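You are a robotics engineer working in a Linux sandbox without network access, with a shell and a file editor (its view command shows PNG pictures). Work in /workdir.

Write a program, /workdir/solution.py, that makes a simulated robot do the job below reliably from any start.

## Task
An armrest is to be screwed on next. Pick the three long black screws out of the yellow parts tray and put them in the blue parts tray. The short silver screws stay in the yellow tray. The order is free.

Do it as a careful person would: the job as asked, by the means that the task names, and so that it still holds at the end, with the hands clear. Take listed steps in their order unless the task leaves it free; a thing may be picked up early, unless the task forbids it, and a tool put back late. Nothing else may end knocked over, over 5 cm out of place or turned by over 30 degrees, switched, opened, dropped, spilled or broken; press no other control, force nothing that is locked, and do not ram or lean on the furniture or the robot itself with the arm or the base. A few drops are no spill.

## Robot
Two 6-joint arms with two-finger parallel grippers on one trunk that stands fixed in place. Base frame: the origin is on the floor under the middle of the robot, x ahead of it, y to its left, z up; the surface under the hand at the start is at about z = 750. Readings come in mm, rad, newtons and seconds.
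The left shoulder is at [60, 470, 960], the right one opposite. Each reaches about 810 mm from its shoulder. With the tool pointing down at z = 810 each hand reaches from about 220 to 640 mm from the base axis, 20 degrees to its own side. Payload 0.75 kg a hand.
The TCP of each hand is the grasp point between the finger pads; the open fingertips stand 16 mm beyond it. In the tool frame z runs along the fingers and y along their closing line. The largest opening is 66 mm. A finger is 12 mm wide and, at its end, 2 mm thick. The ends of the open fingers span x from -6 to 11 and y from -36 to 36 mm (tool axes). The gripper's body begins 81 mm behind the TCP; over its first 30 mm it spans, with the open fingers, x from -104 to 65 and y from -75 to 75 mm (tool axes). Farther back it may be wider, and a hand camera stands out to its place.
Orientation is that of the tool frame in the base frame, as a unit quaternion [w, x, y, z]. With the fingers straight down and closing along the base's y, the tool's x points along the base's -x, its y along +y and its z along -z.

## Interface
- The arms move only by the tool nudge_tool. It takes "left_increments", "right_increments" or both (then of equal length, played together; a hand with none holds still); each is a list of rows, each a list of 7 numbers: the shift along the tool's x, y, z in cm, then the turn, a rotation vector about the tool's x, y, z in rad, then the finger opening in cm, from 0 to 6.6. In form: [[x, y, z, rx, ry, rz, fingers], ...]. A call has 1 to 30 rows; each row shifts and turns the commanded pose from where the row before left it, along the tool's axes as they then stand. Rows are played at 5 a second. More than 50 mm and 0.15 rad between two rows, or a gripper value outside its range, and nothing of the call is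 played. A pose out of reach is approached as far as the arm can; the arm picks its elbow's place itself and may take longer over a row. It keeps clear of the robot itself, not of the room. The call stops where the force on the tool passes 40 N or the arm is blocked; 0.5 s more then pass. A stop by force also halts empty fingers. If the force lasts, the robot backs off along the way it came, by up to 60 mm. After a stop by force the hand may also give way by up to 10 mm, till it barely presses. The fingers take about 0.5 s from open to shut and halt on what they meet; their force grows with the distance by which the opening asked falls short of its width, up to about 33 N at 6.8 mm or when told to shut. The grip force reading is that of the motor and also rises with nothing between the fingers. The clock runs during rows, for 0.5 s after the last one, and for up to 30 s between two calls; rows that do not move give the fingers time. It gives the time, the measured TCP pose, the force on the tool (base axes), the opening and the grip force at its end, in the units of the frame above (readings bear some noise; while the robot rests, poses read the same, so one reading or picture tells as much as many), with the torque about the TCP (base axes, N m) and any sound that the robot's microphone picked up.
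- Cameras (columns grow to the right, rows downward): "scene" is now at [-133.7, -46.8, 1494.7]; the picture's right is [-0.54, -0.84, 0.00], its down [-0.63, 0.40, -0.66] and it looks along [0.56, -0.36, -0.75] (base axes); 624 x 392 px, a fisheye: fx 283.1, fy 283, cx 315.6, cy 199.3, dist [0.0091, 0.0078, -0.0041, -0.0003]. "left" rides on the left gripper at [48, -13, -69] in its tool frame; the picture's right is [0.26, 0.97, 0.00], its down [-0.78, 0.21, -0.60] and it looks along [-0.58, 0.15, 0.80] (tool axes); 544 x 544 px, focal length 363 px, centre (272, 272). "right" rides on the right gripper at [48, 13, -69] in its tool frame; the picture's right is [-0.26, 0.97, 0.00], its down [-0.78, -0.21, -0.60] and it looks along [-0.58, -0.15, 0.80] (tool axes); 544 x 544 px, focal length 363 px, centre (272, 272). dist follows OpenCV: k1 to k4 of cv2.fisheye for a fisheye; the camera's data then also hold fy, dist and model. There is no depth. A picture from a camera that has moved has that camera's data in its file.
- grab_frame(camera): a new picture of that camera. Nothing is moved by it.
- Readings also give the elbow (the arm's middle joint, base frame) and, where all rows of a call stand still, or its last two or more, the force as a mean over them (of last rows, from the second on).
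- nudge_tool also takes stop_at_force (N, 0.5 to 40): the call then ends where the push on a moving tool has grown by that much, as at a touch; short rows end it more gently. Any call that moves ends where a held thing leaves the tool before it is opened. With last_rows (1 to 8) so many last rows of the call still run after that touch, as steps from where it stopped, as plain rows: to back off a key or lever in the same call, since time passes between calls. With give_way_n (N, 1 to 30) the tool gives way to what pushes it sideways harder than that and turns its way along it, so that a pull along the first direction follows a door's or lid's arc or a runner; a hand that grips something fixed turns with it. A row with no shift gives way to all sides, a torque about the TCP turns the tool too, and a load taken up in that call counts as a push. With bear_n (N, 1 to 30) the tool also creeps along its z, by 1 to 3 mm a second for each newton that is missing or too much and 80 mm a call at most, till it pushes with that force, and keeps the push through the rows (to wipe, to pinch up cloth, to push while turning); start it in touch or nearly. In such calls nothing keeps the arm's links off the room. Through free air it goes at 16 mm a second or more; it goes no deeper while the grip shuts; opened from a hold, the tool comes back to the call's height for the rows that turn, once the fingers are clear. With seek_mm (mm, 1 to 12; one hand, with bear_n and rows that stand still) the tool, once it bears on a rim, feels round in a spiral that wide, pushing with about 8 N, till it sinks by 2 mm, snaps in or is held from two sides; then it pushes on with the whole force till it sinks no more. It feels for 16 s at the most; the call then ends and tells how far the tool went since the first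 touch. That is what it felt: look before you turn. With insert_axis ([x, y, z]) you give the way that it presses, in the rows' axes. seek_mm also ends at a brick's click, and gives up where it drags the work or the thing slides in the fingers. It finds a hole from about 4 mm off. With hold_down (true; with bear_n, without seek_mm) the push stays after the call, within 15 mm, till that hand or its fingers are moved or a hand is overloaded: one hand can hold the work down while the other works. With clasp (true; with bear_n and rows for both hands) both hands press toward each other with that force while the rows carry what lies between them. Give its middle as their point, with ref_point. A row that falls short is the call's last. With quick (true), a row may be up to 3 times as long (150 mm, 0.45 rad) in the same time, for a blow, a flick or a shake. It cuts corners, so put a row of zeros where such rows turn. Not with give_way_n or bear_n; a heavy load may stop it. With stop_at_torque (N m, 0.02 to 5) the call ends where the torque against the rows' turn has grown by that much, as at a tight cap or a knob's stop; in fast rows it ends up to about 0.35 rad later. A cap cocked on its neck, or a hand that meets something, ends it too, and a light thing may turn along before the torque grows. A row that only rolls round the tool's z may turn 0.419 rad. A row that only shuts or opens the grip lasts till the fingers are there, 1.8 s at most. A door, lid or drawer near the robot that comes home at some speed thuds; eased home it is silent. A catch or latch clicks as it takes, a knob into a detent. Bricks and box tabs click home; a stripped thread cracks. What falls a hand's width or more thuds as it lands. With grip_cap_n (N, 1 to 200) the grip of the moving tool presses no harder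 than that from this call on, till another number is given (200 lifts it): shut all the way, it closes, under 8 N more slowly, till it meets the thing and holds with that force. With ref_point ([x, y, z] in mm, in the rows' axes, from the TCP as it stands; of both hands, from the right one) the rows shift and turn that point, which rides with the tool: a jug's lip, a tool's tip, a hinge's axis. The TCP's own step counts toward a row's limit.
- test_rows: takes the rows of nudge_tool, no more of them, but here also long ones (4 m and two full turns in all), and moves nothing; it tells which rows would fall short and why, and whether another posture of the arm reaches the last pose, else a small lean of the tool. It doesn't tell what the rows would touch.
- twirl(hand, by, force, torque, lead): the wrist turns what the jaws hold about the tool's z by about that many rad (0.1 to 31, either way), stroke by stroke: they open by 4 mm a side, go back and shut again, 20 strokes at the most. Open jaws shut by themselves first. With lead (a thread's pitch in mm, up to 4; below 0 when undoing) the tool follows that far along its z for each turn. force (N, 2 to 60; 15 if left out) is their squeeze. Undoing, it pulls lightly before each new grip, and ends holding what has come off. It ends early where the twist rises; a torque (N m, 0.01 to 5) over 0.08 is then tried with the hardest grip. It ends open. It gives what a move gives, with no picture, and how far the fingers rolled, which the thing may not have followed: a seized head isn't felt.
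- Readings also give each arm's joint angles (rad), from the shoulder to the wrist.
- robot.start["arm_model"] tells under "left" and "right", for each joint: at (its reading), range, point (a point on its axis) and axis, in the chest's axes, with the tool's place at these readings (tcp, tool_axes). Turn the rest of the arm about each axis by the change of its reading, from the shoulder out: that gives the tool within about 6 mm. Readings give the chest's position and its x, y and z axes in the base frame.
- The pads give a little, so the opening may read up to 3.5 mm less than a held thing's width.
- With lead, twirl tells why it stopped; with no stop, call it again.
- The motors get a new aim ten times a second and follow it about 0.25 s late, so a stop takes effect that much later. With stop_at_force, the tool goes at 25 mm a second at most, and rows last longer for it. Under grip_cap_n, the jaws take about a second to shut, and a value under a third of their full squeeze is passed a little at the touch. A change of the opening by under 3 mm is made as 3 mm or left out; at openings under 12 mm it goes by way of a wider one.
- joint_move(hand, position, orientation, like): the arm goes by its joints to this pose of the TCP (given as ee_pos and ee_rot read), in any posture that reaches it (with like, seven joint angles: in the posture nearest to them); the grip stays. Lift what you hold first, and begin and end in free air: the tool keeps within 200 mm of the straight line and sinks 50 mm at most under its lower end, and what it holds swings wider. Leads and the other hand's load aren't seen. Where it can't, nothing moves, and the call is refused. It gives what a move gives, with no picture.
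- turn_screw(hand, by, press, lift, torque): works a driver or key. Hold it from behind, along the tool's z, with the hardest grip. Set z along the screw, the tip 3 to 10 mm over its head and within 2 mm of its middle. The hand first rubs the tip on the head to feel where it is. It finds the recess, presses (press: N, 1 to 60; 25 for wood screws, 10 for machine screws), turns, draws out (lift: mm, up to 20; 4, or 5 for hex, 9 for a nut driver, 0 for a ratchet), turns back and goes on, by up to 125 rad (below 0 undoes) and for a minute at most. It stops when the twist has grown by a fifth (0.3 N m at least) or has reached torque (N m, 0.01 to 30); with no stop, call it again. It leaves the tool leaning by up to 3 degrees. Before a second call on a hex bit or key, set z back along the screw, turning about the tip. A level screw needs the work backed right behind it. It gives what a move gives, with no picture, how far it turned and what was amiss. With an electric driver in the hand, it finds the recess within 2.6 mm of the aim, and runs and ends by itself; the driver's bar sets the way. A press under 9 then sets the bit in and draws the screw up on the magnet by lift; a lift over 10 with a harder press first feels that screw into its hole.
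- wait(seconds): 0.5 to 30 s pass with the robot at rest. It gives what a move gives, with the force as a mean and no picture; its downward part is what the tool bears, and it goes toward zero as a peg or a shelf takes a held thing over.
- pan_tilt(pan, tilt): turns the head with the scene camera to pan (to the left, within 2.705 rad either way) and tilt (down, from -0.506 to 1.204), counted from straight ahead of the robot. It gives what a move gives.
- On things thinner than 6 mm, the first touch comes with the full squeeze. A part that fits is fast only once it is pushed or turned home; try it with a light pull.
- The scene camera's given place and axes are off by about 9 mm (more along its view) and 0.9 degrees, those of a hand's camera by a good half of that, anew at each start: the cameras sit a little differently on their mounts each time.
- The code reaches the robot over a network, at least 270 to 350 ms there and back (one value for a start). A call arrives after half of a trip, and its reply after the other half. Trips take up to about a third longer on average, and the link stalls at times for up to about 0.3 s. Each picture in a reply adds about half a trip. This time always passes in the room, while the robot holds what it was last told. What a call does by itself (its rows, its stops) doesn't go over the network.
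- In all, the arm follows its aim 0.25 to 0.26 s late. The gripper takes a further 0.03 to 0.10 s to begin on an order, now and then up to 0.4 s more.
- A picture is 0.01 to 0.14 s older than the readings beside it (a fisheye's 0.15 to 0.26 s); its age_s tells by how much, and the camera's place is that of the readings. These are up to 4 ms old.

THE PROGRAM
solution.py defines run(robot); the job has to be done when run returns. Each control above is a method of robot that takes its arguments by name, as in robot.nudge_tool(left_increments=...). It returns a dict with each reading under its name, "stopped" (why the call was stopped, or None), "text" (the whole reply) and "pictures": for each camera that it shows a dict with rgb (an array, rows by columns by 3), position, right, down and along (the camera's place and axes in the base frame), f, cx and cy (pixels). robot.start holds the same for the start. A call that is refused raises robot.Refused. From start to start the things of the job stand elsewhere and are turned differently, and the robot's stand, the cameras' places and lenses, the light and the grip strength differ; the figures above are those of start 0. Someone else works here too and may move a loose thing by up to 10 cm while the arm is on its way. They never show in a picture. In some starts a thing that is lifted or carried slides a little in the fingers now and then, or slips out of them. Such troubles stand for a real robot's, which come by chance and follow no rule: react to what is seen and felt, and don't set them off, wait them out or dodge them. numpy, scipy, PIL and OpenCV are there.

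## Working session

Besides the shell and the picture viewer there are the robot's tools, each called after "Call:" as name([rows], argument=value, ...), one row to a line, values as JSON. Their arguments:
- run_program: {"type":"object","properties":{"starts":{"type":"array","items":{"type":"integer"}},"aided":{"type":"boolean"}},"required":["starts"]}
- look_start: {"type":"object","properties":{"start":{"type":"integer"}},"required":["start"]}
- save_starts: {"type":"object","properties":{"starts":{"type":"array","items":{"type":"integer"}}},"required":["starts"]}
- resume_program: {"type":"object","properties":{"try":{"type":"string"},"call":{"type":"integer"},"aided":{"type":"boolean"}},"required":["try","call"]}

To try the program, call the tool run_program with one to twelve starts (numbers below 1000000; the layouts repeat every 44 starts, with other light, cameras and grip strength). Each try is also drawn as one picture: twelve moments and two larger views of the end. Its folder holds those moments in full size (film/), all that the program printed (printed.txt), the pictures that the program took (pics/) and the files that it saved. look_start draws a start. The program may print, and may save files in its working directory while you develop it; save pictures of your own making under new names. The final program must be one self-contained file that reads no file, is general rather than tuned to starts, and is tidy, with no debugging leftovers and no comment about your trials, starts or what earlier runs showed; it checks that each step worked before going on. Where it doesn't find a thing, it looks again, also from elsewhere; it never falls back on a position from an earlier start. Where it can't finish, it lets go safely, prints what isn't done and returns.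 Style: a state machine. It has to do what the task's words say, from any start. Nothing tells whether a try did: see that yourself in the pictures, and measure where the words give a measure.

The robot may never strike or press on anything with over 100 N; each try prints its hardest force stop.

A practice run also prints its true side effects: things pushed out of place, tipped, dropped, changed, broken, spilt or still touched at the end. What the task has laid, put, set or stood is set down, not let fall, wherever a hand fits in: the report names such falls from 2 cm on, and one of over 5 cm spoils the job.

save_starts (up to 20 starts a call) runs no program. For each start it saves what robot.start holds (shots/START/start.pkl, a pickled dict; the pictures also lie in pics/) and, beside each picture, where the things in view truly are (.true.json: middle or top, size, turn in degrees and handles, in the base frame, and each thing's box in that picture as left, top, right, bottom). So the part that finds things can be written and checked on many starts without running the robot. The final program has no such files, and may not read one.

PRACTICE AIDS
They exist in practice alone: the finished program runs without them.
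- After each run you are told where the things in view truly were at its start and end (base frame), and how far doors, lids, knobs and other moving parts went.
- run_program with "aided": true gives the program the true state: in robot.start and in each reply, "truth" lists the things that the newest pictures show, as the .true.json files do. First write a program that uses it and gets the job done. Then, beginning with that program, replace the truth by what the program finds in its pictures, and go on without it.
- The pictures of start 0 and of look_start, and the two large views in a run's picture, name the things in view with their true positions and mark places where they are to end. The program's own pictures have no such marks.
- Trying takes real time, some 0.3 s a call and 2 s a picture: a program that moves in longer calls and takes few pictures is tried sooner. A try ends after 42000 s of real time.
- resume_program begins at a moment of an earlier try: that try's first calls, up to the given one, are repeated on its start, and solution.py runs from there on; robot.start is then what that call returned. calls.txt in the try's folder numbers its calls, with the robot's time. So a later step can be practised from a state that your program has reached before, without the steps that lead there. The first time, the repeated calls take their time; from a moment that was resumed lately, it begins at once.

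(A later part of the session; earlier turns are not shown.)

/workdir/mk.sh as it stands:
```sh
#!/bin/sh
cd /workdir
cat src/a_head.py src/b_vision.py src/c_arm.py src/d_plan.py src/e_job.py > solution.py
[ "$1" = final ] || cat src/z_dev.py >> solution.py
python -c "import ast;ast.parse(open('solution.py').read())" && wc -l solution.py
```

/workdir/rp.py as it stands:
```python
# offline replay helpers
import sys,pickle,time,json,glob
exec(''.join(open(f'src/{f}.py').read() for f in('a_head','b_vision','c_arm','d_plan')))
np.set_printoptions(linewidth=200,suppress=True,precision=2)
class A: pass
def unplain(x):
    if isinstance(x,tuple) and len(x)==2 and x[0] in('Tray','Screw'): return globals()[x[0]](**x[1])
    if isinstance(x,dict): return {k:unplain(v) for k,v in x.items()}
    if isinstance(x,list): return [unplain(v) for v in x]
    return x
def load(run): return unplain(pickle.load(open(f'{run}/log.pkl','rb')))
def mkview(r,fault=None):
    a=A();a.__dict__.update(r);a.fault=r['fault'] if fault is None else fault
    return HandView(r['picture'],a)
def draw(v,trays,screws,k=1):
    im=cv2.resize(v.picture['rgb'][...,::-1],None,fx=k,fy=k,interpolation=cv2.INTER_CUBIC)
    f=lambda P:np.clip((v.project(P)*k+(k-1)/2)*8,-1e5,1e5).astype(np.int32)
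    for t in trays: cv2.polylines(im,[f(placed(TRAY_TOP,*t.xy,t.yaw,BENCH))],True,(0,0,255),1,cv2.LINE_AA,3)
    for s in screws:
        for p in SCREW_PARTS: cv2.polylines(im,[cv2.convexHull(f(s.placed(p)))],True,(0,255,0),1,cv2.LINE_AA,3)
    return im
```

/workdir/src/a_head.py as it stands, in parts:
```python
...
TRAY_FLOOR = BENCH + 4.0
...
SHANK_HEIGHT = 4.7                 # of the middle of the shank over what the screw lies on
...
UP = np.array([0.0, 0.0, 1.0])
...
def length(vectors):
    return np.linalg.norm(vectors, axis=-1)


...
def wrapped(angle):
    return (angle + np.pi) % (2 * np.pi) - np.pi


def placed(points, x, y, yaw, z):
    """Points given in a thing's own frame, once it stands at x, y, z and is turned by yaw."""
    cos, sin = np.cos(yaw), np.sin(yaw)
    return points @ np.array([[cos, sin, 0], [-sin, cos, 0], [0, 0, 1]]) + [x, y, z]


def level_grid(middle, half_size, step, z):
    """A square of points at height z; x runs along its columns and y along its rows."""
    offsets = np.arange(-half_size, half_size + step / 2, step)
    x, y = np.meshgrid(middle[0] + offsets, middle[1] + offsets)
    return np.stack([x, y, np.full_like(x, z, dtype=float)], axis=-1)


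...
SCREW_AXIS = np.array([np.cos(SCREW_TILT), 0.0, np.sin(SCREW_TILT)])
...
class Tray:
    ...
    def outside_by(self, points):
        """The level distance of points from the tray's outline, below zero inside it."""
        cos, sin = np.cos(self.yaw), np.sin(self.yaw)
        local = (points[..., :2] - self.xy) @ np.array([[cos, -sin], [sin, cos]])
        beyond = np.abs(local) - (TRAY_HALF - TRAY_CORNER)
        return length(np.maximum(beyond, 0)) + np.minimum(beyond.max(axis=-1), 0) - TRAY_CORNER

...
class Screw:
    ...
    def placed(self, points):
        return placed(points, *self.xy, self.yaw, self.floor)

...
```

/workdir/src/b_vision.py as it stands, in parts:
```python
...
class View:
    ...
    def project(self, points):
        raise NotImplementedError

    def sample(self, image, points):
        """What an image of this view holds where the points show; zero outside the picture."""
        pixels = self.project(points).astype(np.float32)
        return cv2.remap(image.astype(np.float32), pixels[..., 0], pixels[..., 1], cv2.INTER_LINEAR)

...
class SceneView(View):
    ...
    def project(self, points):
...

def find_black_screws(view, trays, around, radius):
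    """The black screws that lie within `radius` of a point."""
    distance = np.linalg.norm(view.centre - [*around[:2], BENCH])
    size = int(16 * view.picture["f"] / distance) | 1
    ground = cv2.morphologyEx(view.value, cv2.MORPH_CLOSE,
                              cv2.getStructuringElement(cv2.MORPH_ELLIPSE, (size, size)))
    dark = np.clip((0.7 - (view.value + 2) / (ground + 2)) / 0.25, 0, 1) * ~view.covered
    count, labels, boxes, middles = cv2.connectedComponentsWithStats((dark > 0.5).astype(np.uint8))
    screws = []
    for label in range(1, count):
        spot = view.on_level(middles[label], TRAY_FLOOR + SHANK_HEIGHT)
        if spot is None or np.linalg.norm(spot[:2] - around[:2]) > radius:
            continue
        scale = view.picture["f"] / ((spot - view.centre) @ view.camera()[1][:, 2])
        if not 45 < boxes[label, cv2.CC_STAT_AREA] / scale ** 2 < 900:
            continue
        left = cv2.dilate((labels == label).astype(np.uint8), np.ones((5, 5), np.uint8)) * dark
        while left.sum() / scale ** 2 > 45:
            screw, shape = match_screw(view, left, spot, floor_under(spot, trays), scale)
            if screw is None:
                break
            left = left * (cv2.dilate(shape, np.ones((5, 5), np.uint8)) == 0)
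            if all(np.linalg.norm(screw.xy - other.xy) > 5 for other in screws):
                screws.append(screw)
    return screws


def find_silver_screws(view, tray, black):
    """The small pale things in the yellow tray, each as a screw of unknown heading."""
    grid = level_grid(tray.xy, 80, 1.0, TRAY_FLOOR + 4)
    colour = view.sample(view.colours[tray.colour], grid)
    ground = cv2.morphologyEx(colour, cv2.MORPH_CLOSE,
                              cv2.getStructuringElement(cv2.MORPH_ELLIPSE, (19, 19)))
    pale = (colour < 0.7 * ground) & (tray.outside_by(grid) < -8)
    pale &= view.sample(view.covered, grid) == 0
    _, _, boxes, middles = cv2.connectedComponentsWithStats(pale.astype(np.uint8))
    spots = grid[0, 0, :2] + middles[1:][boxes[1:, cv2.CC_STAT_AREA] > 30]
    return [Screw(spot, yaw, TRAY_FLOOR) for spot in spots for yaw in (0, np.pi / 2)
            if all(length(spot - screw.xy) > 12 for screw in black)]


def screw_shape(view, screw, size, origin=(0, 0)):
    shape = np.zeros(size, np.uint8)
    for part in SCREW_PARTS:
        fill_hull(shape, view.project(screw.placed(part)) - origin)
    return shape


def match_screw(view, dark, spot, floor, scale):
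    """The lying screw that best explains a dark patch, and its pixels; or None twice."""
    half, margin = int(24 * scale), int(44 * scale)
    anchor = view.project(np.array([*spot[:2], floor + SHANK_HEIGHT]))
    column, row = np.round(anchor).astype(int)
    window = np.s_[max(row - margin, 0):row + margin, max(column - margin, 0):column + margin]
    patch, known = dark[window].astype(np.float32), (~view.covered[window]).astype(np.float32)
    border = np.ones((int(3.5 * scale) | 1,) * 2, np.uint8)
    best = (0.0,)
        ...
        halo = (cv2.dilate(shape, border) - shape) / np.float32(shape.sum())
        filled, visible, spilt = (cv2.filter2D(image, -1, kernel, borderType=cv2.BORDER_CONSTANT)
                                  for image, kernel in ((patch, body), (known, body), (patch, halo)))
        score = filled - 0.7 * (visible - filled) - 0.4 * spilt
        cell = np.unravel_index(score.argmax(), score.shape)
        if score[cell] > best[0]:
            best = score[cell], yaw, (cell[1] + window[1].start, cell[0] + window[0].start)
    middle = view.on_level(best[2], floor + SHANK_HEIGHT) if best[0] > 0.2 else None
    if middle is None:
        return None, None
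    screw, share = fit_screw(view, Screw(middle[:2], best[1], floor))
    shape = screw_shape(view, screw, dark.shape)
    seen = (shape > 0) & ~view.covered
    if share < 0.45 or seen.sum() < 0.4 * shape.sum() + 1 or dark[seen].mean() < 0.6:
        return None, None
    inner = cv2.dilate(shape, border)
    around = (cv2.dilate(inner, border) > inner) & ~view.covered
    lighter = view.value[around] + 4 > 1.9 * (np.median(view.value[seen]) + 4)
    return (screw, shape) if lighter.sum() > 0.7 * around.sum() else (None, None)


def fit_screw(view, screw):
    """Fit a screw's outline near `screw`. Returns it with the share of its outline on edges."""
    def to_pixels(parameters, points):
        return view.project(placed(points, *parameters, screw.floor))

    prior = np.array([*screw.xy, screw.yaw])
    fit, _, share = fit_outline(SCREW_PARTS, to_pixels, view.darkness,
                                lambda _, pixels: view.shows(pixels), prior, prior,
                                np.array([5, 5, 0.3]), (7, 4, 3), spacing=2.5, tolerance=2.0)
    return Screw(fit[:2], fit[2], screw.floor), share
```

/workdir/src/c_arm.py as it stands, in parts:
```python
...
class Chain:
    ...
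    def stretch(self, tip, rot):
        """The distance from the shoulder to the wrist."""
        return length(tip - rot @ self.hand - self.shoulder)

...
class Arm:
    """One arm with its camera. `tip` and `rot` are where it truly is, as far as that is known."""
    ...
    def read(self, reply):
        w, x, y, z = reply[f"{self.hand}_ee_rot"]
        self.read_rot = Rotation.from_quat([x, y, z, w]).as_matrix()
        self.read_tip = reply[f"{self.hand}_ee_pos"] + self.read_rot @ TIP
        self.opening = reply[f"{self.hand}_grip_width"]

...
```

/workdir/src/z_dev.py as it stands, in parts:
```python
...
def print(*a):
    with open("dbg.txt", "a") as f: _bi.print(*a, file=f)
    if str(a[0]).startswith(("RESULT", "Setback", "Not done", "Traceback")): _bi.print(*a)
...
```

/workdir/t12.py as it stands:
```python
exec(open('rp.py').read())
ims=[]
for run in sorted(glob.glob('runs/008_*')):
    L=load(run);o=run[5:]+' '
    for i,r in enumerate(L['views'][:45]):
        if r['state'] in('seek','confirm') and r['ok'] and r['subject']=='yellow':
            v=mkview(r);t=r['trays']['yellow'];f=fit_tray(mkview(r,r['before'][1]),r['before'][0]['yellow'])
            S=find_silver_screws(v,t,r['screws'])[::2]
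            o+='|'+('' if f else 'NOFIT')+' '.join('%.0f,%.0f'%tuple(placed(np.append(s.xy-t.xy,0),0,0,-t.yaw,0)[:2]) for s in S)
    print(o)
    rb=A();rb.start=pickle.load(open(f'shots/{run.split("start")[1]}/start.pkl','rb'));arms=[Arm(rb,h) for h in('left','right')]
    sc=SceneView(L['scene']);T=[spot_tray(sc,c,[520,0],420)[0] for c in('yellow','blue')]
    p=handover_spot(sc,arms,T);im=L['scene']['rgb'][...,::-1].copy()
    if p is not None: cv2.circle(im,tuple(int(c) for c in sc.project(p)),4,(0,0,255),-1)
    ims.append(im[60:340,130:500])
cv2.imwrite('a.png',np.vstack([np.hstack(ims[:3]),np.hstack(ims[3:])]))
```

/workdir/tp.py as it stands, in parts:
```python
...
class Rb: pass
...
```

```bash
cd /workdir && python - <<'EOF'
s=open('src/b_vision.py').read()
a=s.index('def find_silver_screws'); b=s.index('def screw_shape(')
s=s[:a]+'''def find_silver_screws(view, tray, black):
    """The other small, sharp things in a tray. Each is given twice, crosswise, for want of a heading."""
    grid = level_grid(tray.xy, 80, 1.0, TRAY_FLOOR + 4)
    colour = view.sample(view.colours[tray.colour], grid)
    inside = tray.outside_by(grid) < -11
    detail = np.abs(colour - cv2.GaussianBlur(colour, (0, 0), 1.5)) / np.median(colour[inside])
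    inside &= cv2.dilate(view.sample(view.covered, grid), np.ones((9, 9))) == 0
    for screw in black:
        inside &= length(grid[..., :2] - screw.placed(2 * SCREW_AXIS)[:2]) > 17
    detail = cv2.GaussianBlur(detail, (0, 0), 2.5) * inside
    sharp = detail > max(0.09, 0.6 * detail.max())
    middles = cv2.connectedComponentsWithStats(sharp.astype(np.uint8))[3][1:]
    return [Screw(grid[0, 0, :2] + middle, yaw, TRAY_FLOOR)
            for middle in middles for yaw in (0, np.pi / 2)]


'''+s[b:]
open('src/b_vision.py','w').write(s)
EOF
./mk.sh; python t12.py | cut -c1-200; cat > gs.sh <<'EOF'
#!/bin/sh
# grasp summary of runs
for r in "$@"; do echo "$r $(grep RESULT $r/dbg.txt)"; awk '/== approach/{a=$3" c"$6; sub(/.*lean/,"l"); a=a" "$0; o=""} /early/{o=o" e"$2} /OFFSET/{x=$0; sub(/.*OFFSET/,"",x); o=o x} /grip 0.0/{print "  ",a,"|",o,"->",$4; a="regrip"; o=""} /Setback|STOP|FAILED|Trace/{print "    !",substr($0,1,110)}' $r/dbg.txt | sed 's/  */ /g; s/True//g; s/side /b/; s/l /l/; s/roll [-0-9.]* //; s/open /o/; s/askew /a/; s/gap /g/; s/D /D/; s/ s / s/'; done
EOF
chmod +x gs.sh
```

```text
1374 solution.py
008_start1 |36,-16 37,20|36,-17 39,21|37,-18 41,21|40,-17 39,23|40,-16 40,23
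008_start10 |NOFIT36,-15 37,22|36,-16 36,21|34,-18 36,21|34,-17 37,20|36,-17 38,21
008_start19 |35,-17 37,21|36,-15 38,21|37,-16 39,21|37,-14 39,21|36,-14 39,21
008_start3 |36,-16 36,21|35,-16 37,21|NOFIT33,-17 -21,38 -48,27|36,-10 37,25|36,-16 37,21|36,-16 45,19 35,20|32,-13 36,22|34,-13 45,20 34,23|34,-12 35,22|36,-9 36,23|29,19|30,16|27,8 32,25|37,5 29,17
008_start5 |36,-16 38,21|35,-17 38,21|36,-18 39,21|37,-16 39,21|36,-17 39,22|35,-9 41,21|35,-9 41,21
008_start9 |35,-16 39,20|33,-17 41,-10 38,21|35,-17 38,21|35,-18 38,23|36,-17 45,21 35,24|NOFIT33,-21 25,23 39,19 54,22 -48,28 -12,26|35,-18 39,23
```

Call:
run_program(starts=[3,5,10,1])

```text
start 3: the program ran to its end; ended at 480 s after 194 calls; force stops 0; side effects: none; picture: runs/009_start3/film.png
truly, at the start (base frame, mm): parts tray middle [426.0, -180.0, 763.0], turned -119.0 degrees; parts tray middle [608.0, 85.0, 763.0], turned -45.0 degrees
truly, at the end (base frame, mm): long screw middle [455.0, -169.0, 759.0], turned -65.0 degrees; parts tray middle [426.0, -179.0, 763.0], turned -118.0 degrees; long screw middle [419.0, -196.0, 759.0], turned -138.0 degrees; long screw middle [424.0, -158.0, 759.0], turned 101.0 degrees
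truly, parts that move: spares drawer slides from 0 (shut) to 360 (open) mm: 0 at the start, 0 to 0 on the way, 0 at the end; third swivel hood of the base turns from 0 (shut) to 360 (open) degrees: -0 at the start, -0 to -0 on the way, -0 at the end; third twin wheel of the base turns from 0 (shut) to 360 (open) degrees: 0 at the start, 0 to 0 on the way, 0 at the end; fourth swivel hood of the base turns from 0 (shut) to 360 (open) degrees: -0 at the start, -0 to -0 on the way, -0 at the end; fourth twin wheel of the base turns from 0 (shut) to 360 (open) degrees: 0 at the start, 0 to 0 on the way, 0 at the end; fifth swivel hood of the base turns from 0 (shut) to 360 (open) degrees: -0 at the start, -0 to -0 on the way, -0 at the end; fifth twin wheel of the base turns from 0 (shut) to 360 (open) degrees: -0 at the start, -0 to -0 on the way, -0 at the end
Setback: the screw is not where it was.
Setback: the screw is not where it was.
Setback: the screw is not where it was.
Setback: the screw is not where it was.
Setback: the screw slipped out of the fingers.
RESULT done True setbacks 5 t 480.0

start 5: the program ran to its end; ended at 250 s after 111 calls; force stops 0; side effects: none; picture: runs/009_start5/film.png
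truly, at the start (base frame, mm): long screw middle [574.0, -6.0, 759.0], turned -108.0 degrees; parts tray middle [409.0, -92.0, 763.0], turned -66.0 degrees; long screw middle [543.0, -37.0, 759.0], turned -61.0 degrees; long screw middle [595.0, -41.0, 759.0], turned -14.0 degrees; parts tray middle [588.0, -51.0, 763.0], turned -45.0 degrees; short screw middle [605.0, -87.0, 759.0], turned -138.0 degrees; short screw middle [631.0, -65.0, 759.0], turned 175.0 degrees
truly, at the end (base frame, mm): parts tray middle [406.0, -90.0, 763.0], turned -67.0 degrees; long screw middle [435.0, -104.0, 759.0], turned 8.0 degrees
truly, parts that move: spares drawer slides from 0 (shut) to 360 (open) mm: 0 at the start, 0 to 0 on the way, 0 at the end; third swivel hood of the base turns from 0 (shut) to 360 (open) degrees: -0 at the start, -0 to -0 on the way, -0 at the end; third twin wheel of the base turns from 0 (shut) to 360 (open) degrees: 0 at the start, 0 to 0 on the way, 0 at the end; fourth swivel hood of the base turns from 0 (shut) to 360 (open) degrees: -0 at the start, -0 to -0 on the way, -0 at the end
Setback: the screw is not where it was.
Setback: the left arm was stopped.
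Setback: the screw is not where it was.
RESULT done True setbacks 3 t 249.4

start 10: the program ran to its end; ended at 233 s after 91 calls; force stops 3, the hardest at 40 N; side effects: none; picture: runs/009_start10/film.png
truly, at the start (base frame, mm): long screw middle [670.0, 207.0, 759.0], turned -108.0 degrees; parts tray middle [474.0, -14.0, 763.0], turned -110.0 degrees; long screw middle [639.0, 176.0, 759.0], turned -61.0 degrees; long screw middle [691.0, 171.0, 759.0], turned -14.0 degrees
truly, at the end (base frame, mm): parts tray middle [474.0, -13.0, 763.0], turned -110.0 degrees; long screw middle [479.0, 9.0, 759.0], turned 51.0 degrees
truly, parts that move: spares drawer slides from 0 (shut) to 360 (open) mm: 0 at the start, 0 to 0 on the way, 0 at the end; third swivel hood of the base turns from 0 (shut) to 360 (open) degrees: -0 at the start, -0 to -0 on the way, -0 at the end; third twin wheel of the base turns from 0 (shut) to 360 (open) degrees: 0 at the start, 0 to 0 on the way, 0 at the end; fourth swivel hood of the base turns from 0 (shut) to 360 (open) degrees: -0 at the start, -0 to -0 on the way, -0 at the end; fourth twin wheel of the base turns from 0 (shut) to 360 (open) degrees: 0 at the start, 0 to 0 on the way, 0 at the end
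Setback: the left arm was stopped.
RESULT done True setbacks 1 t 233.1

start 1: the program ran to its end; ended at 1016 s after 391 calls; force stops 5, the hardest at 40 N; side effects: screw tray was pushed out of place; spare screw was pushed out of place; picture: runs/009_start1/film.png
truly, at the start (base frame, mm): parts tray middle [392.0, -81.0, 763.0], turned -157.0 degrees; long screw middle [480.0, 16.0, 759.0], turned -61.0 degrees; parts tray middle [525.0, 2.0, 763.0], turned -45.0 degrees
truly, at the end (base frame, mm): long screw middle [627.0, 34.0, 759.0], turned 49.0 degrees; parts tray middle [394.0, -93.0, 763.0], turned -162.0 degrees; long screw middle [372.0, -96.0, 759.0], turned 78.0 degrees
truly, parts that move: spares drawer slides from 0 (shut) to 360 (open) mm: 0 at the start, 0 to 0 on the way, 0 at the end; third swivel hood of the base turns from 0 (shut) to 360 (open) degrees: -0 at the start, -0 to -0 on the way, -0 at the end; third twin wheel of the base turns from 0 (shut) to 360 (open) degrees: 0 at the start, 0 to 0 on the way, 0 at the end; fourth swivel hood of the base turns from 0 (shut) to 360 (open) degrees: -0 at the start, -0 to -0 on the way, -0 at the end
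Setback: the screw slipped out of the fingers.
Setback: the screw is not where it was.
Setback: the screw is not where it was.
Setback: the screw is not where it was.
Setback: the right arm was stopped.
Setback: the right arm was stopped.
Setback: the right arm was stopped.
Setback: the right arm was stopped.
Setback: the right arm was stopped.
Setback: the right arm was stopped.
Setback: the right arm was stopped.
Setback: the right arm was stopped.
Setback: the right arm was stopped.
Setback: the fingers shut on no screw.
Setback: the screw slipped out of the fingers.
Setback: the screw is not where it was.
Setback: the screw slipped out of the fingers.
Setback: the screw is not where it was.
Setback: the screw is not where it was.
Setback: the screw is not where it was.
Setback: no screw is within reach.
Setback: no screw is within reach.
Setback: no screw is within reach.
Setback: no screw is within reach.
Setback: no screw is within reach.
Not done: 2 of the 3 black screws are known to be in the blue tray.
RESULT done False setbacks 25 t 1015.7
```

```bash
cd /workdir && ./gs.sh runs/009_*
```

```text
runs/009_start1 RESULT done False setbacks 25 t 1015.7
 right c3.1 l28 b4 D569 o19 s1 a-10 g18 | e6.3 [1.7 0.2 4.7]  -> 4.9
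 right c7.1 l36 b35 D567 o23 s9 a8 g4 | e-1.6 [-0.2 0.1 7.2]  -> 10.5
 ! STOP stopped in row 4 (right hand): the held thing left the tool; the commanded pose is now the measured on
 ! Setback: the screw slipped out of the fingers.
 ! Setback: the screw is not where it was.
 ! Setback: the screw is not where it was.
 ! Setback: the screw is not where it was.
 ! STOP time_s: 309.7
 ! STOP time_s: 310.9
 ! Setback: the right arm was stopped.
 ! STOP time_s: 345.9
 ! STOP time_s: 347.1
 ! Setback: the right arm was stopped.
 ! STOP time_s: 380.5
 ! STOP time_s: 382.8
 ! Setback: the right arm was stopped.
 ! STOP stopped in row 4 (right hand): the force on the toolpassed its limit at 40 N (the readings are from a
 ! STOP stopped in row 4 (right hand): the force on the toolpassed its limit at 40 N (the readings are from a
 ! Setback: the right arm was stopped.
 ! STOP time_s: 451.6
 ! STOP time_s: 452.9
 ! Setback: the right arm was stopped.
 ! STOP stopped in row 4 (right hand): the force on the toolpassed its limit at 40 N (the readings are from a
 ! STOP time_s: 480.6
 ! STOP time_s: 481.9
 ! Setback: the right arm was stopped.
 ! STOP time_s: 510.7
 ! STOP time_s: 512.1
 ! Setback: the right arm was stopped.
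 ! STOP time_s: 543.0
 ! STOP time_s: 544.3
 ! Setback: the right arm was stopped.
 ! STOP stopped in row 4 (right hand): the force on the toolpassed its limit at 40 N (the readings are from a
 ! STOP stopped in row 4 (right hand): the force on the toolpassed its limit at 40 N (the readings are from a
 ! Setback: the right arm was stopped.
 right c18.4 l36 b-30 D582 o23 s7 a24 g-3 | [ 3.2 -4.9 13.5] False [-1.8 -0.8 8.7]  -> 1.8
 ! Setback: the fingers shut on no screw.
 right c13.3 l32 b-18 D576 o23 s9 a37 g0 | [-1. -2.6 9.7]  -> 10.5
 ! STOP stopped in row 5 (right hand): the held thing left the tool; the commanded pose is now the measured on
 ! Setback: the screw slipped out of the fingers.
 ! Setback: the screw is not where it was.
 right c19.5 l44 b41 D580 o23 s9 a11 g-6 | [-3.1 -1.3 11.6]  -> 10.1
 ! STOP stopped in row 3 (right hand): the held thing left the tool; the commanded pose is now the measured on
 ! Setback: the screw slipped out of the fingers.
 ! Setback: the screw is not where it was.
 ! Setback: the screw is not where it was.
 ! Setback: the screw is not where it was.
 ! Setback: no screw is within reach.
 ! Setback: no screw is within reach.
 ! Setback: no screw is within reach.
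 ! Setback: no screw is within reach.
 ! Setback: no screw is within reach.
runs/009_start10 RESULT done True setbacks 1 t 233.1
 ! fit yellow FAILED
 left c5.7 l36 b26 D576 o16 s0 a-1 g4 | e-3.1 [-1.4 0.4 2.3]  -> 4.0
 left c6.1 l24 b-7 D579 o23 s11 a10 g3 | [0.5 0.2 5.6]  -> 11.0
 ! STOP stopped in row 4 (left hand): the force on the toolpassed its limit at 40 N (the readings are from af
 ! STOP stopped in row 3 (left hand): the force on the toolpassed its limit at 40 N (the readings are from af
 ! Setback: the left arm was stopped.
 ! STOP stopped in row 3 (left hand): the force on the toolpassed its limit at 40 N (the readings are from af
 left c14.4 l20 b1 D587 o23 s9 a-39 g1 | [-0.1 0.1 5. ]  -> 10.6
runs/009_start3 RESULT done True setbacks 5 t 480.0
 left c4.2 l32 b22 D565 o19 s0 a-10 g5 | e-0.6 [-0.4 0.3 3.7]  -> 3.8
 ! Setback: the screw is not where it was.
 ! Setback: the screw is not where it was.
 ! Setback: the screw is not where it was.
 left c9.8 l16 b0 D594 o23 s11 a10 g1 | [-0.3 0.8 1.2]  -> 11.3
 right c0.5 l4 b1 D534 o16 s-0 a0 g93 | e0.1 [1. 1. 1.2]  -> 4.2
 ! Setback: the screw is not where it was.
 left c6.6 l32 b-21 D571 o23 s11 a19 g4 | e-0.4 e-0.1 -> 10.8
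 ! STOP stopped in row 14 (left hand): the held thing left the tool; the commanded pose is now the measured on
 ! Setback: the screw slipped out of the fingers.
 right c2.0 l16 b12 D566 o23 s-1 a3 g64 | e0.6 [-0.5 -2.3 2.7]  -> 4.2
runs/009_start5 RESULT done True setbacks 3 t 249.4
 right c4.0 l32 b-9 D573 o16 s-3 a1 g11 | e-2.0 [-1.3 0.3 1. ]  -> 4.0
 right c7.2 l36 b36 D569 o23 s10 a-3 g5 | e0.9 [-0.5 0. 7.6]  -> 11.3
 ! Setback: the screw is not where it was.
 ! STOP time_s: 169.8
 ! STOP time_s: 170.9
 ! Setback: the left arm was stopped.
 ! Setback: the screw is not where it was.
 left c20.0 l36 b10 D589 o19 s12 a-21 g-1 | [-0.6 0. 4.2]  -> 11.0
```

```bash
cd /workdir && grep -B7 "not where" runs/009_start3/dbg.txt | cut -c1-150 | grep -v "mv z" | head -40; grep -B8 -m1 "not where" runs/009_start5/dbg.txt | cut -c1-150; grep -B3 -A12 -m1 "STOP time" runs/009_start5/dbg.txt | cut -c1-330
```

```text
   early -0.8 bias -2.3
   look#12
      screws
   look#13
      screws
Setback: the screw is not where it was.
--
   look#16
      screws [605.8 124.4] -53
   look#17
      screws
Setback: the screw is not where it was.
--
   look#20
      screws [602.7 124.1] -54
   look#21
      screws
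Setback: the screw is not where it was.
--
      screws [605.1 124.8] -55
      silver [631.5  40.8] [659.6  64.8]
== approach left t=312 cost 6.7 tip [612.7 115.3 756.8] lean 28 side 6 D 559 roll 0.2 open 23 s 12 askew -10 gap 5
   look#39
      screws
Setback: the screw is not where it was.
== approach left t=132 cost 17.7 tip [553.6 -47.  758.2] lean 40 side -16 D 591 roll 0.2 open 23 s 12 askew 12 gap -1
   mv z822 D542 err(r,t,z) [-1.3 -1.6 -2.8] rot 0.8 lag17 F[ 5 -4 -2]
   mv z796 D561 err(r,t,z) [-0.8 -2.2  0. ] rot 0.4 lag-2 F[-19  16   4]
   look#18
      screws [546.4 -44. ] -30
   mv z772 D583 err(r,t,z) [-0.  -0.6 -0.2] rot 0.3 lag-2 F[-24  19   5]
   look#19
      screws [560.  -57.9] 123
Setback: the screw is not where it was.
   mv z772 D587 err(r,t,z) [ 0.2 -0.7 -0.5] rot 0.4 lag-2 F[-24  20   5]
   look#23
      screws [543.1 -40.9] -31
   STOP time_s: 169.8
left_ee_pos: [545.6, -34.0, 772.3]
left_ee_rot: [0.231, 0.86, -0.399, 0.218]
left_ft_force: [-15.6, 12.6, 4.3]
left_ft_torque: [0.0, -0.21, 0.06]
left_grip_width: 18.7
left_gripper_force: 0.1
left_joint angles: [0.716, 1.227, 0.0, 0.59, 0.443, 0.798, 2.761]
left_elbow: [288.2, 270.9, 1
   STOP time_s: 170.9
left_ee_pos: [544.6, -35.0, 772.0]
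left_ee_rot: [0.232, 0.859, -0.401, 0.217]
left_ft_force: [-7.3, 7.1, 4.4]
```

View /workdir/runs/009_start3/ov0.jpg

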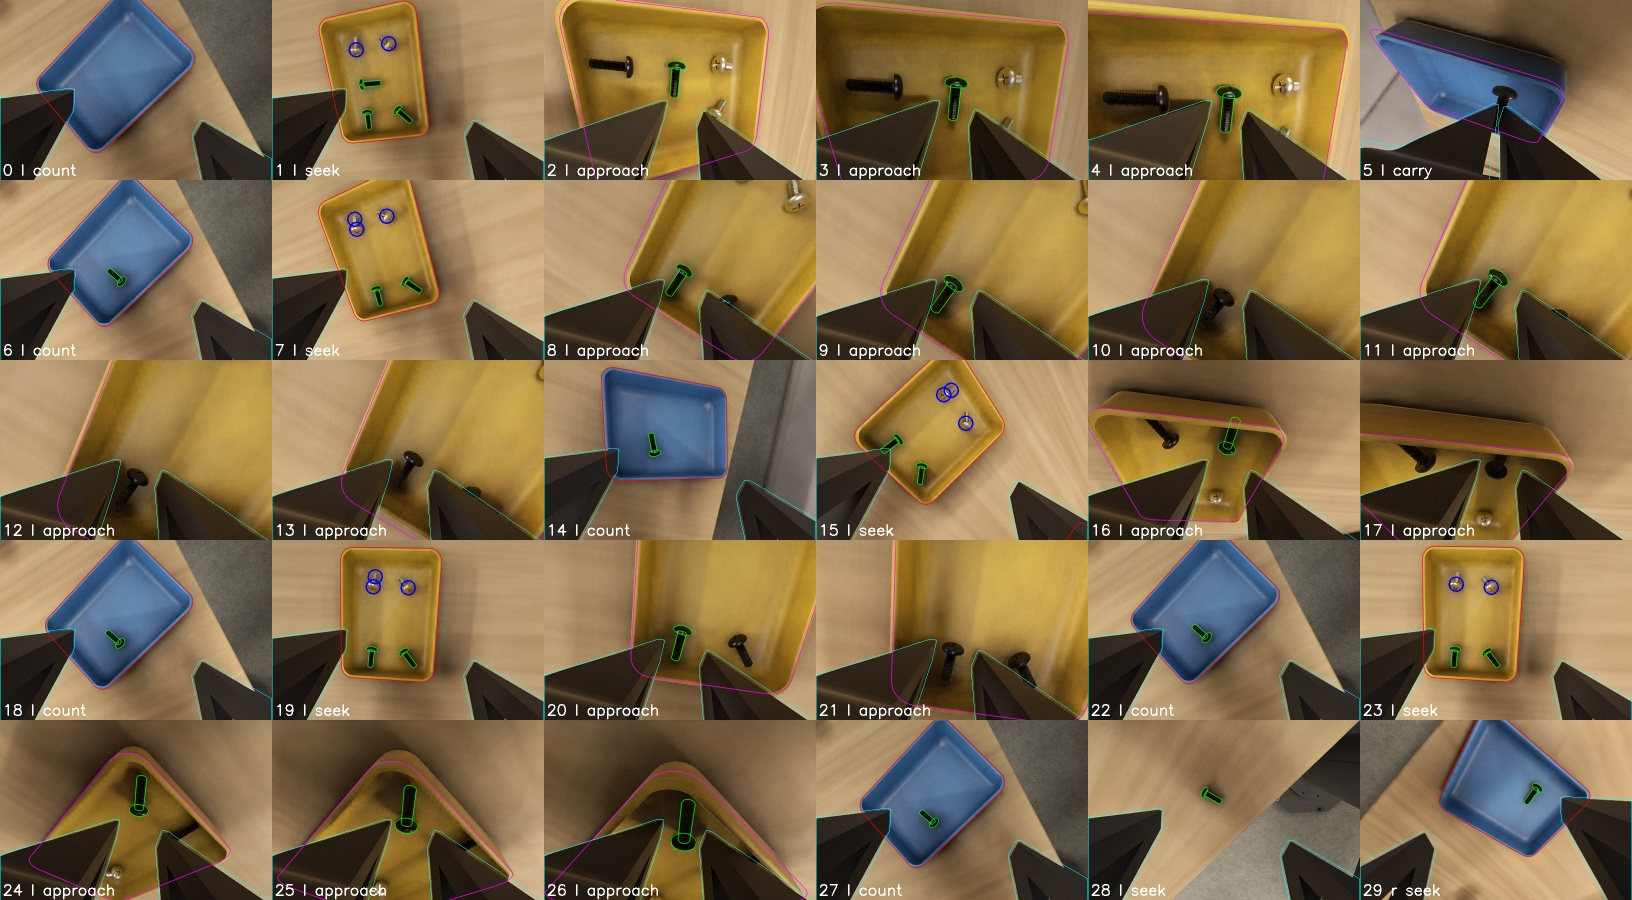

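```bash
cd /workdir && cat > t14.py <<'EOF'
exec(open('rp.py').read())
src=open('src/b_vision.py').read()
f=src[src.index('def find_black_screws'):src.index('def find_silver')].replace("    count, labels","    globals()['DARK']=dark\n    count, labels")
exec(f)
f=src[src.index('def match_screw'):src.index('def fit_screw')].replace("    if middle is None:","    print(' score %.2f'%best[0],end='')\n    if middle is None:").replace("    if share <","    print(' share %.2f vis %.2f dark %.2f'%(share,seen.sum()/shape.sum(),dark[seen].mean()),end='')\n    if share <").replace("    return (screw, shape) if","    print(' lighter %.2f'%(lighter.mean()),end='')\n    return (screw, shape) if")
exec(f)
ims=[]
for run in sorted(glob.glob('runs/009_*')):
    L=load(run)
    for i,r in enumerate(L['views']):
        if r['state']=='approach' and (not r['screws'] or min(abs(wrapped(s.yaw-r['screw'].yaw)) for s in r['screws'])>.5):
            v=mkview(r);print(run[9:],i,end='');S=find_black_screws(v,r['trays'].values(),r['screw'].xy,30);print()
            im=draw(v,[],[r['screw']]);c=v.project(r['screw'].placed(SHANK_HEIGHT*UP))
            crop=lambda m:cv2.getRectSubPix(m,(160,160),tuple(map(float,c)))
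            ims.append(np.vstack([crop(im),crop(np.repeat((DARK*255).astype(np.uint8)[...,None],3,2))]))
while len(ims)%10: ims.append(ims[0]*0)
cv2.imwrite('a.png',np.vstack([np.hstack(ims[i:i+10]) for i in range(0,len(ims),10)]))
EOF
python t14.py
```

```text
start1 17 score 0.78 share 0.57 vis 1.00 dark 0.91 lighter 0.98 score 0.03
start1 20 score 0.44 share 0.54 vis 0.97 dark 0.75 lighter 1.00
start1 26 score 0.00
start1 48 score 0.69 share 0.77 vis 1.00 dark 0.88 lighter 0.67
start1 107 score 0.03
start10 16 score 0.00 score 0.56 share 0.36 vis 1.00 dark 0.81
start3 10 score 0.65 share 0.63 vis 1.00 dark 0.84 lighter 0.65
start3 12 score 0.64 share 0.71 vis 1.00 dark 0.86 lighter 0.60
start3 13 score 0.62 share 0.68 vis 1.00 dark 0.84 lighter 0.65
start3 17 score 0.56 share 0.40 vis 1.00 dark 0.80 score 0.00
start3 21 score 0.67 share 0.88 vis 1.00 dark 0.85 lighter 0.70
start3 39 score 0.52 share 0.36 vis 1.00 dark 0.76
start3 45 score 0.70 share 0.58 vis 1.00 dark 0.86 lighter 0.64
start3 47 score 0.69 share 0.67 vis 0.98 dark 0.82 lighter 0.67
start3 49 score 0.71 share 0.58 vis 1.00 dark 0.87 lighter 0.64
start5 19 score 0.61 share 0.51 vis 1.00 dark 0.86 lighter 0.99
start5 27 score 0.61 share 0.65 vis 1.00 dark 0.87 lighter 0.97
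```

View /workdir/a.png

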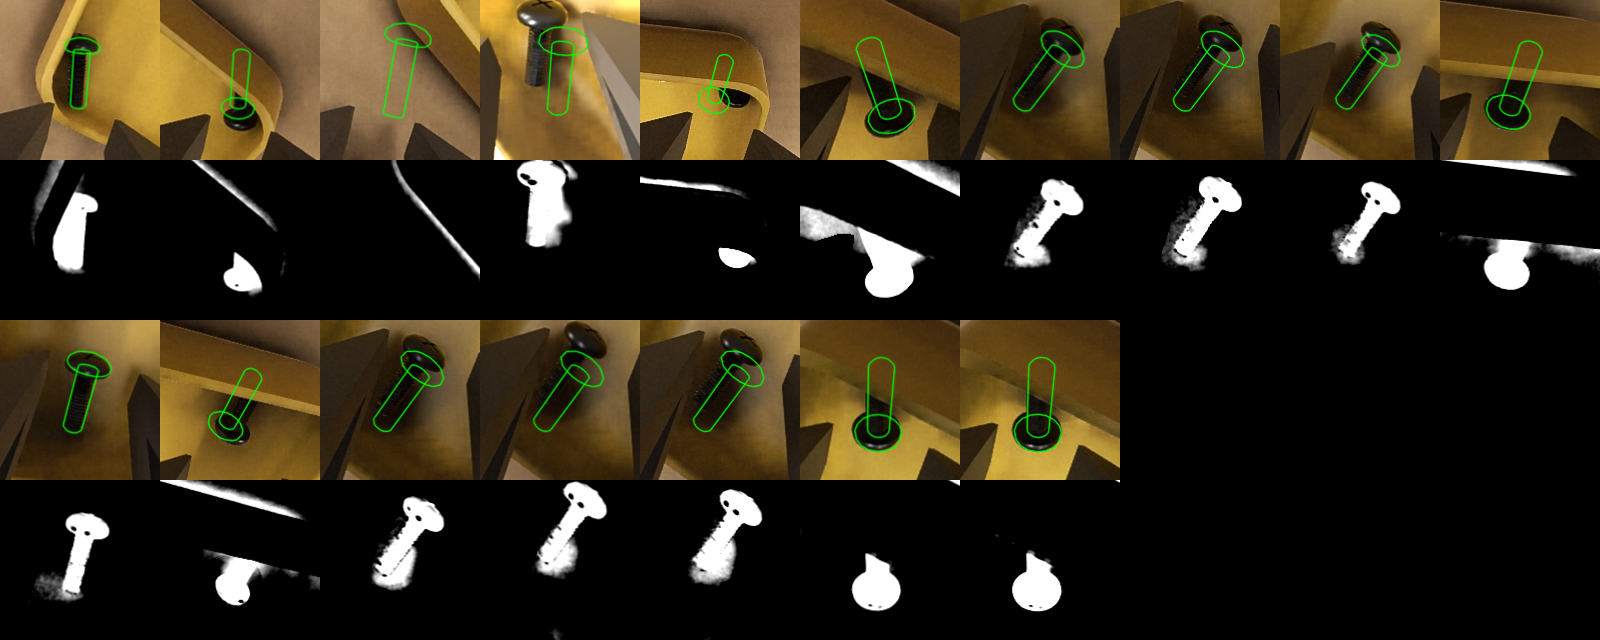

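```bash
cd /workdir && grep -B12 -m1 "slipped" runs/009_start1/dbg.txt | cut -c1-130; echo; grep -E "fit yellow|== approach" runs/009_start1/dbg.txt | cut -c1-140 | head -16; grep -A22 -m1 "STOP time" runs/009_start1/dbg.txt | grep -v "^right_\|^left_" | head -5; grep -i "reach" runs/009_start1/*.txt | grep -v Setback | head -3 | cut -c1-400; head -c 600 runs/009_start1/calls.txt
```

```text
      screws [515.8  49.1] -51
   mv z771 D555 err(r,t,z) [0.2 0.  1. ] rot 0.3 lag-2 F[-19 -18   5]
   look#11
      screws [516.1  49.3] -51
   mv z757 D566 err(r,t,z) [ 1.9 -0.7  4.3] rot 0.6 lag-7 F[-19 -19  10] TOUCH
   early -1.6 bias 3.3
   look#12
      screws [521.3  53.9] -51
   OFFSET [-0.2  0.1  7.2] True
== grasp right t=119 
   grip 0.0 -> 10.5 z 762.0 F[-16 -19   8]
   STOP stopped in row 4 (right hand): the held thing left the tool; the commanded pose is now the measured one
Setback: the screw slipped out of the fingers.

      fit yellow [524.5  -1.2] -45.8 tilt [2.4 0.5] dz -4.0
      fit yellow [523.7  -8.5] -45.3 tilt [-2.1  1.6] dz 10.0
== approach right t=37 cost 3.1 tip [530.5   1.4 756.6] lean 28 side 4 D 569 roll -2.7 open 19 s 1 askew -10 gap 18
      fit yellow [535.2  -1.3] -45.7 tilt [ 0.9 -0.2] dz 7.9
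== approach right t=95 cost 7.1 tip [526.7  43.3 757.3] lean 36 side 35 D 567 roll 1.7 open 23 s 9 askew 8 gap 4
== approach left t=150 cost 4.6 tip [545.9  79.2 753.2] lean 28 side 19 D 547 roll -2.8 open 16 s 0 askew -9 gap 3
== approach left t=167 cost 4.9 tip [545.6  79.2 753.2] lean 28 side -19 D 553 roll 0.3 open 16 s 0 askew 9 gap 3
== approach left t=191 cost 8.3 tip [542.9  80.8 754.3] lean 40 side 20 D 491 roll -2.4 open 16 s -3 askew -3 gap 2
      fit yellow [565.8  -2.1] -59.9 tilt [2.1 1. ] dz -5.1
      fit yellow [572.7  -1.1] -60.0 tilt [ 2.1 -1.8] dz 11.1
== approach right t=287 cost 17.0 tip [578.1  61.1 757.5] lean 44 side -44 D 594 roll -1.6 open 19 s 0 askew -13 gap 0
      fit yellow [573.   -0.4] -59.9 tilt [ 1.9 -2.6] dz 12.0
== approach right t=322 cost 20.0 tip [575.6  64.1 757.6] lean 44 side 44 D 594 roll 1.7 open 23 s -3 askew 23 gap -2
      fit yellow [571.6  -5.1] -57.1 tilt [ 2.3 -2.9] dz 10.6
== approach right t=358 cost 20.2 tip [574.2  57.3 757.6] lean 44 side -44 D 588 roll -1.7 open 19 s 0 askew -12 gap -2
      fit yellow [564.8  -7.6] -54.0 tilt [ 2.5 -2.3] dz 11.6
   STOP time_s: 309.7
   STOP time_s: 310.9
Setback: the right arm was stopped.
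== count right t=311 
   mv z821 D531 err(r,t,z) [-0.7 -2.1 -1.4] rot 0.6 lag38 F[18 22 -7]
1 3.0 s nudge_tool
2 5.8 s nudge_tool
3 7.4 s pan_tilt
4 7.8 s grab_frame
5 13.6 s nudge_tool
6 13.9 s grab_frame
7 16.8 s nudge_tool
8 17.1 s grab_frame
9 25.0 s nudge_tool
10 28.7 s nudge_tool
11 29.1 s grab_frame
12 33.5 s nudge_tool
13 37.3 s nudge_tool
14 37.7 s grab_frame
15 44.8 s nudge_tool
16 50.3 s nudge_tool
17 55.6 s nudge_tool
18 57.6 s nudge_tool
19 58.0 s grab_frame
20 60.5 s nudge_tool
21 60.9 s grab_frame
22 64.0 s nudge_tool
23 64.4 s grab_frame
24 72.9 s nudge_tool
25 75.0 s nudge_tool
26 78.7 s nudge_tool
27 79.2 s grab_frame
28 81.7 s nudge_tool
29 84.1 s nudge_tool
30 86.
```

View /workdir/runs/009_start1/ov0.jpg

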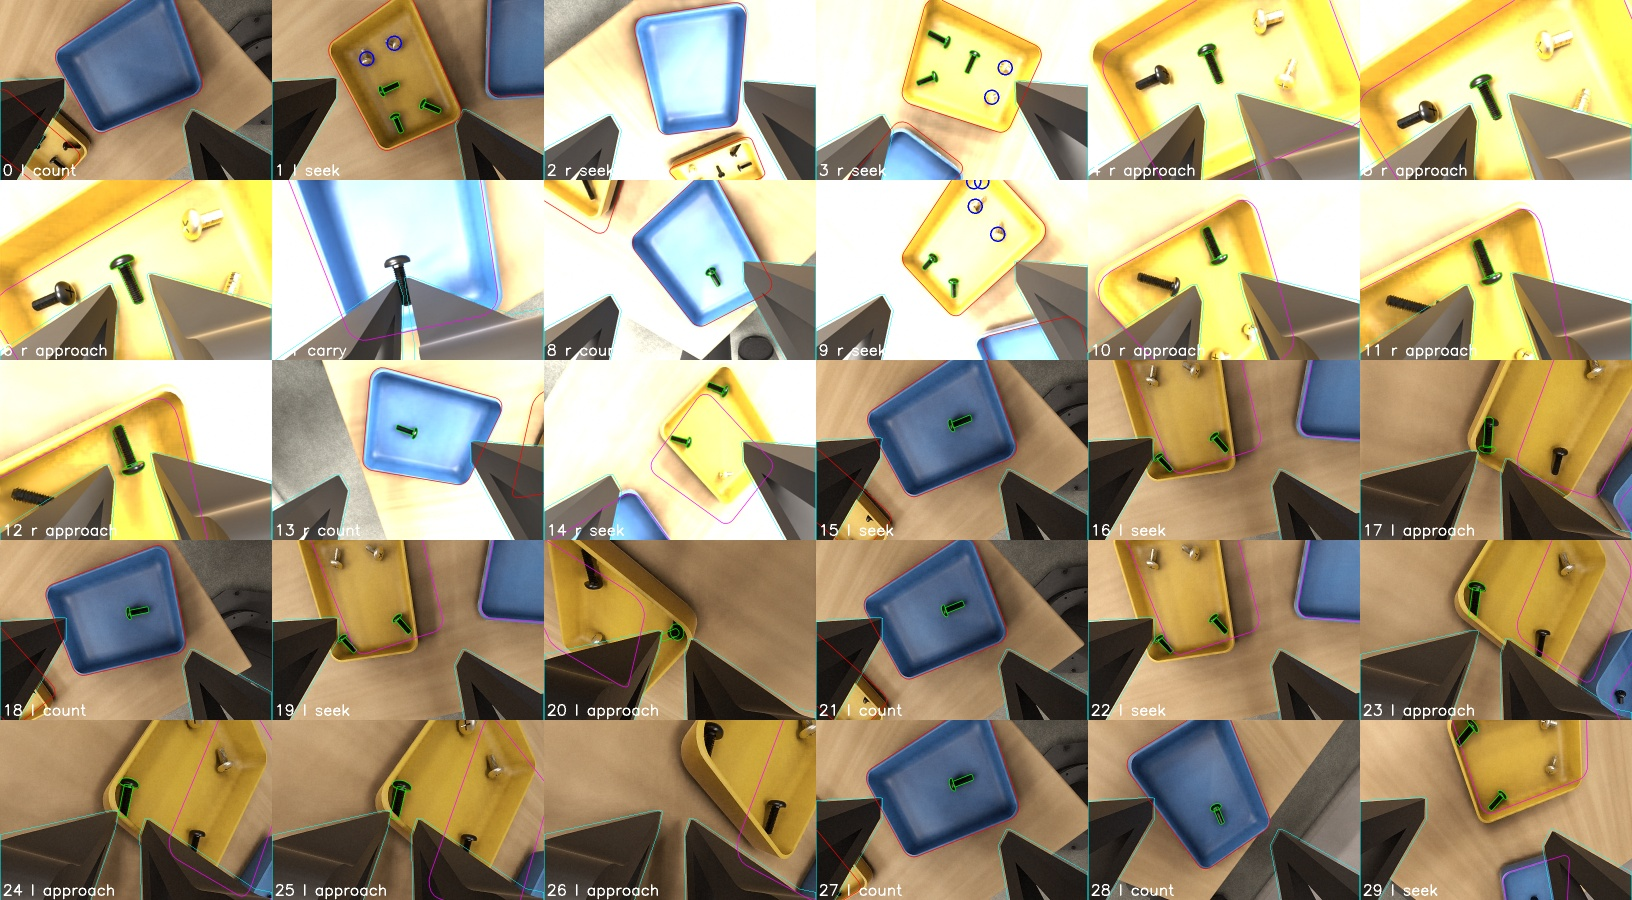

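```bash
cd /workdir && grep -B4 -A6 -m1 "STOP stop" runs/009_start10/dbg.txt | cut -c1-420; for r in runs/009_start{3,5,10}; do echo $r; grep -E "fit yellow \[|grip 0.0|== approach" $r/dbg.txt | awk '/fit/{printf " (%s %s %s)", $3,$4,$5} /approach/{printf " %s",substr($3,1,1)} /grip/{printf "G"}'; echo; done; grep -h -o ".\{150\}out of reach.\{250\}" -r runs/00[2-6]*/printed.txt | head -2; python - <<'EOF'
exec(open('tp.py').read().split("if __name__")[0])
rb=Rb();rb.start=pickle.load(open('shots/5/start.pkl','rb'));a=Arm(rb,'left');print(a.chain.upper_arm,a.chain.forearm,a.chain.hand)
a.read({'left_ee_pos':np.array([545.6,-34,772.3]),'left_ee_rot':[0.231,0.86,-0.399,0.218],'left_grip_width':1});print(a.chain.stretch(a.tip,a.rot))
print(rb.start['arm_model']['left']['range'])
EOF
```

```text
      screws [645.8 177.4] -4
   mv z756 D600 err(r,t,z) [-4.1  1.1  4.4] rot 1.4 lag-7 F[ 29 -12   8] TOUCH
   look#16
      screws
   STOP stopped in row 4 (left hand): the force on the tool passed its limit at 40 N (the readings are from after the stop); the commanded pose is now the measured one
   STOP stopped in row 3 (left hand): the force on the tool passed its limit at 40 N (the readings are from after the stop); the commanded pose is now the measured one
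Setback: the left arm was stopped.
== count left t=153 
   STOP stopped in row 3 (left hand): the force on the tool passed its limit at 40 N (the readings are from after the stop); the commanded pose is now the measured one
   mv z821 D573 err(r,t,z) [-0.3 -1.4 -4.2] rot 0.2 lag38 F[ 32 -14  -4]
   mv z876 D556 err(r,t,z) [ 0.1  0.7 -1.1] rot 0.6 lag-2 F[-18  22  -3]
runs/009_start3
 ([607.6 81.8] -45.9) lG ([612.5 78.4] -46.0) l ([618. 76.9] -46.7) l ([618. 75.9] -46.4) l ([617.9 76.1] -46.5) lG rG ([614.3 75.7] -45.9) ([619.7 78.1] -47.0) l ([620.1 78.5] -47.2) lG rG ([625.8 71.7] -45.8)
runs/009_start5
 ([591.6 -43.7] -42.5) ([586. -47.8] -45.4) rG ([585. -47.5] -45.6) rG ([588.5 -46. ]) ([593.2 -41.8] -42.2) l ([592.9 -40.8] -42.4) l ([589.3 -37.8] -42.5) l ([589.3 -36.9] -42.6) lG ([587. -37.4] -41.8)
runs/009_start10
 ([681.7 167.3] -43.0) lG ([683.3 165.4] -43.6) lG ([688.9 166.5] -43.4) l ([687.3 166.3] -42.9) lG ([685.2 164.4] -44.3)
305.8577610589602 299.9789992649485 [  3.5   0.  215.7]
594.3418623580145
[[-3.05433, 3.05433], [-1.81514, 1.22173], [0.0, 0.0], [0.03491, 3.10669], [-3.05433, 3.05433], [-1.8326, 2.19911], [-3.05433, 3.05433]]
```

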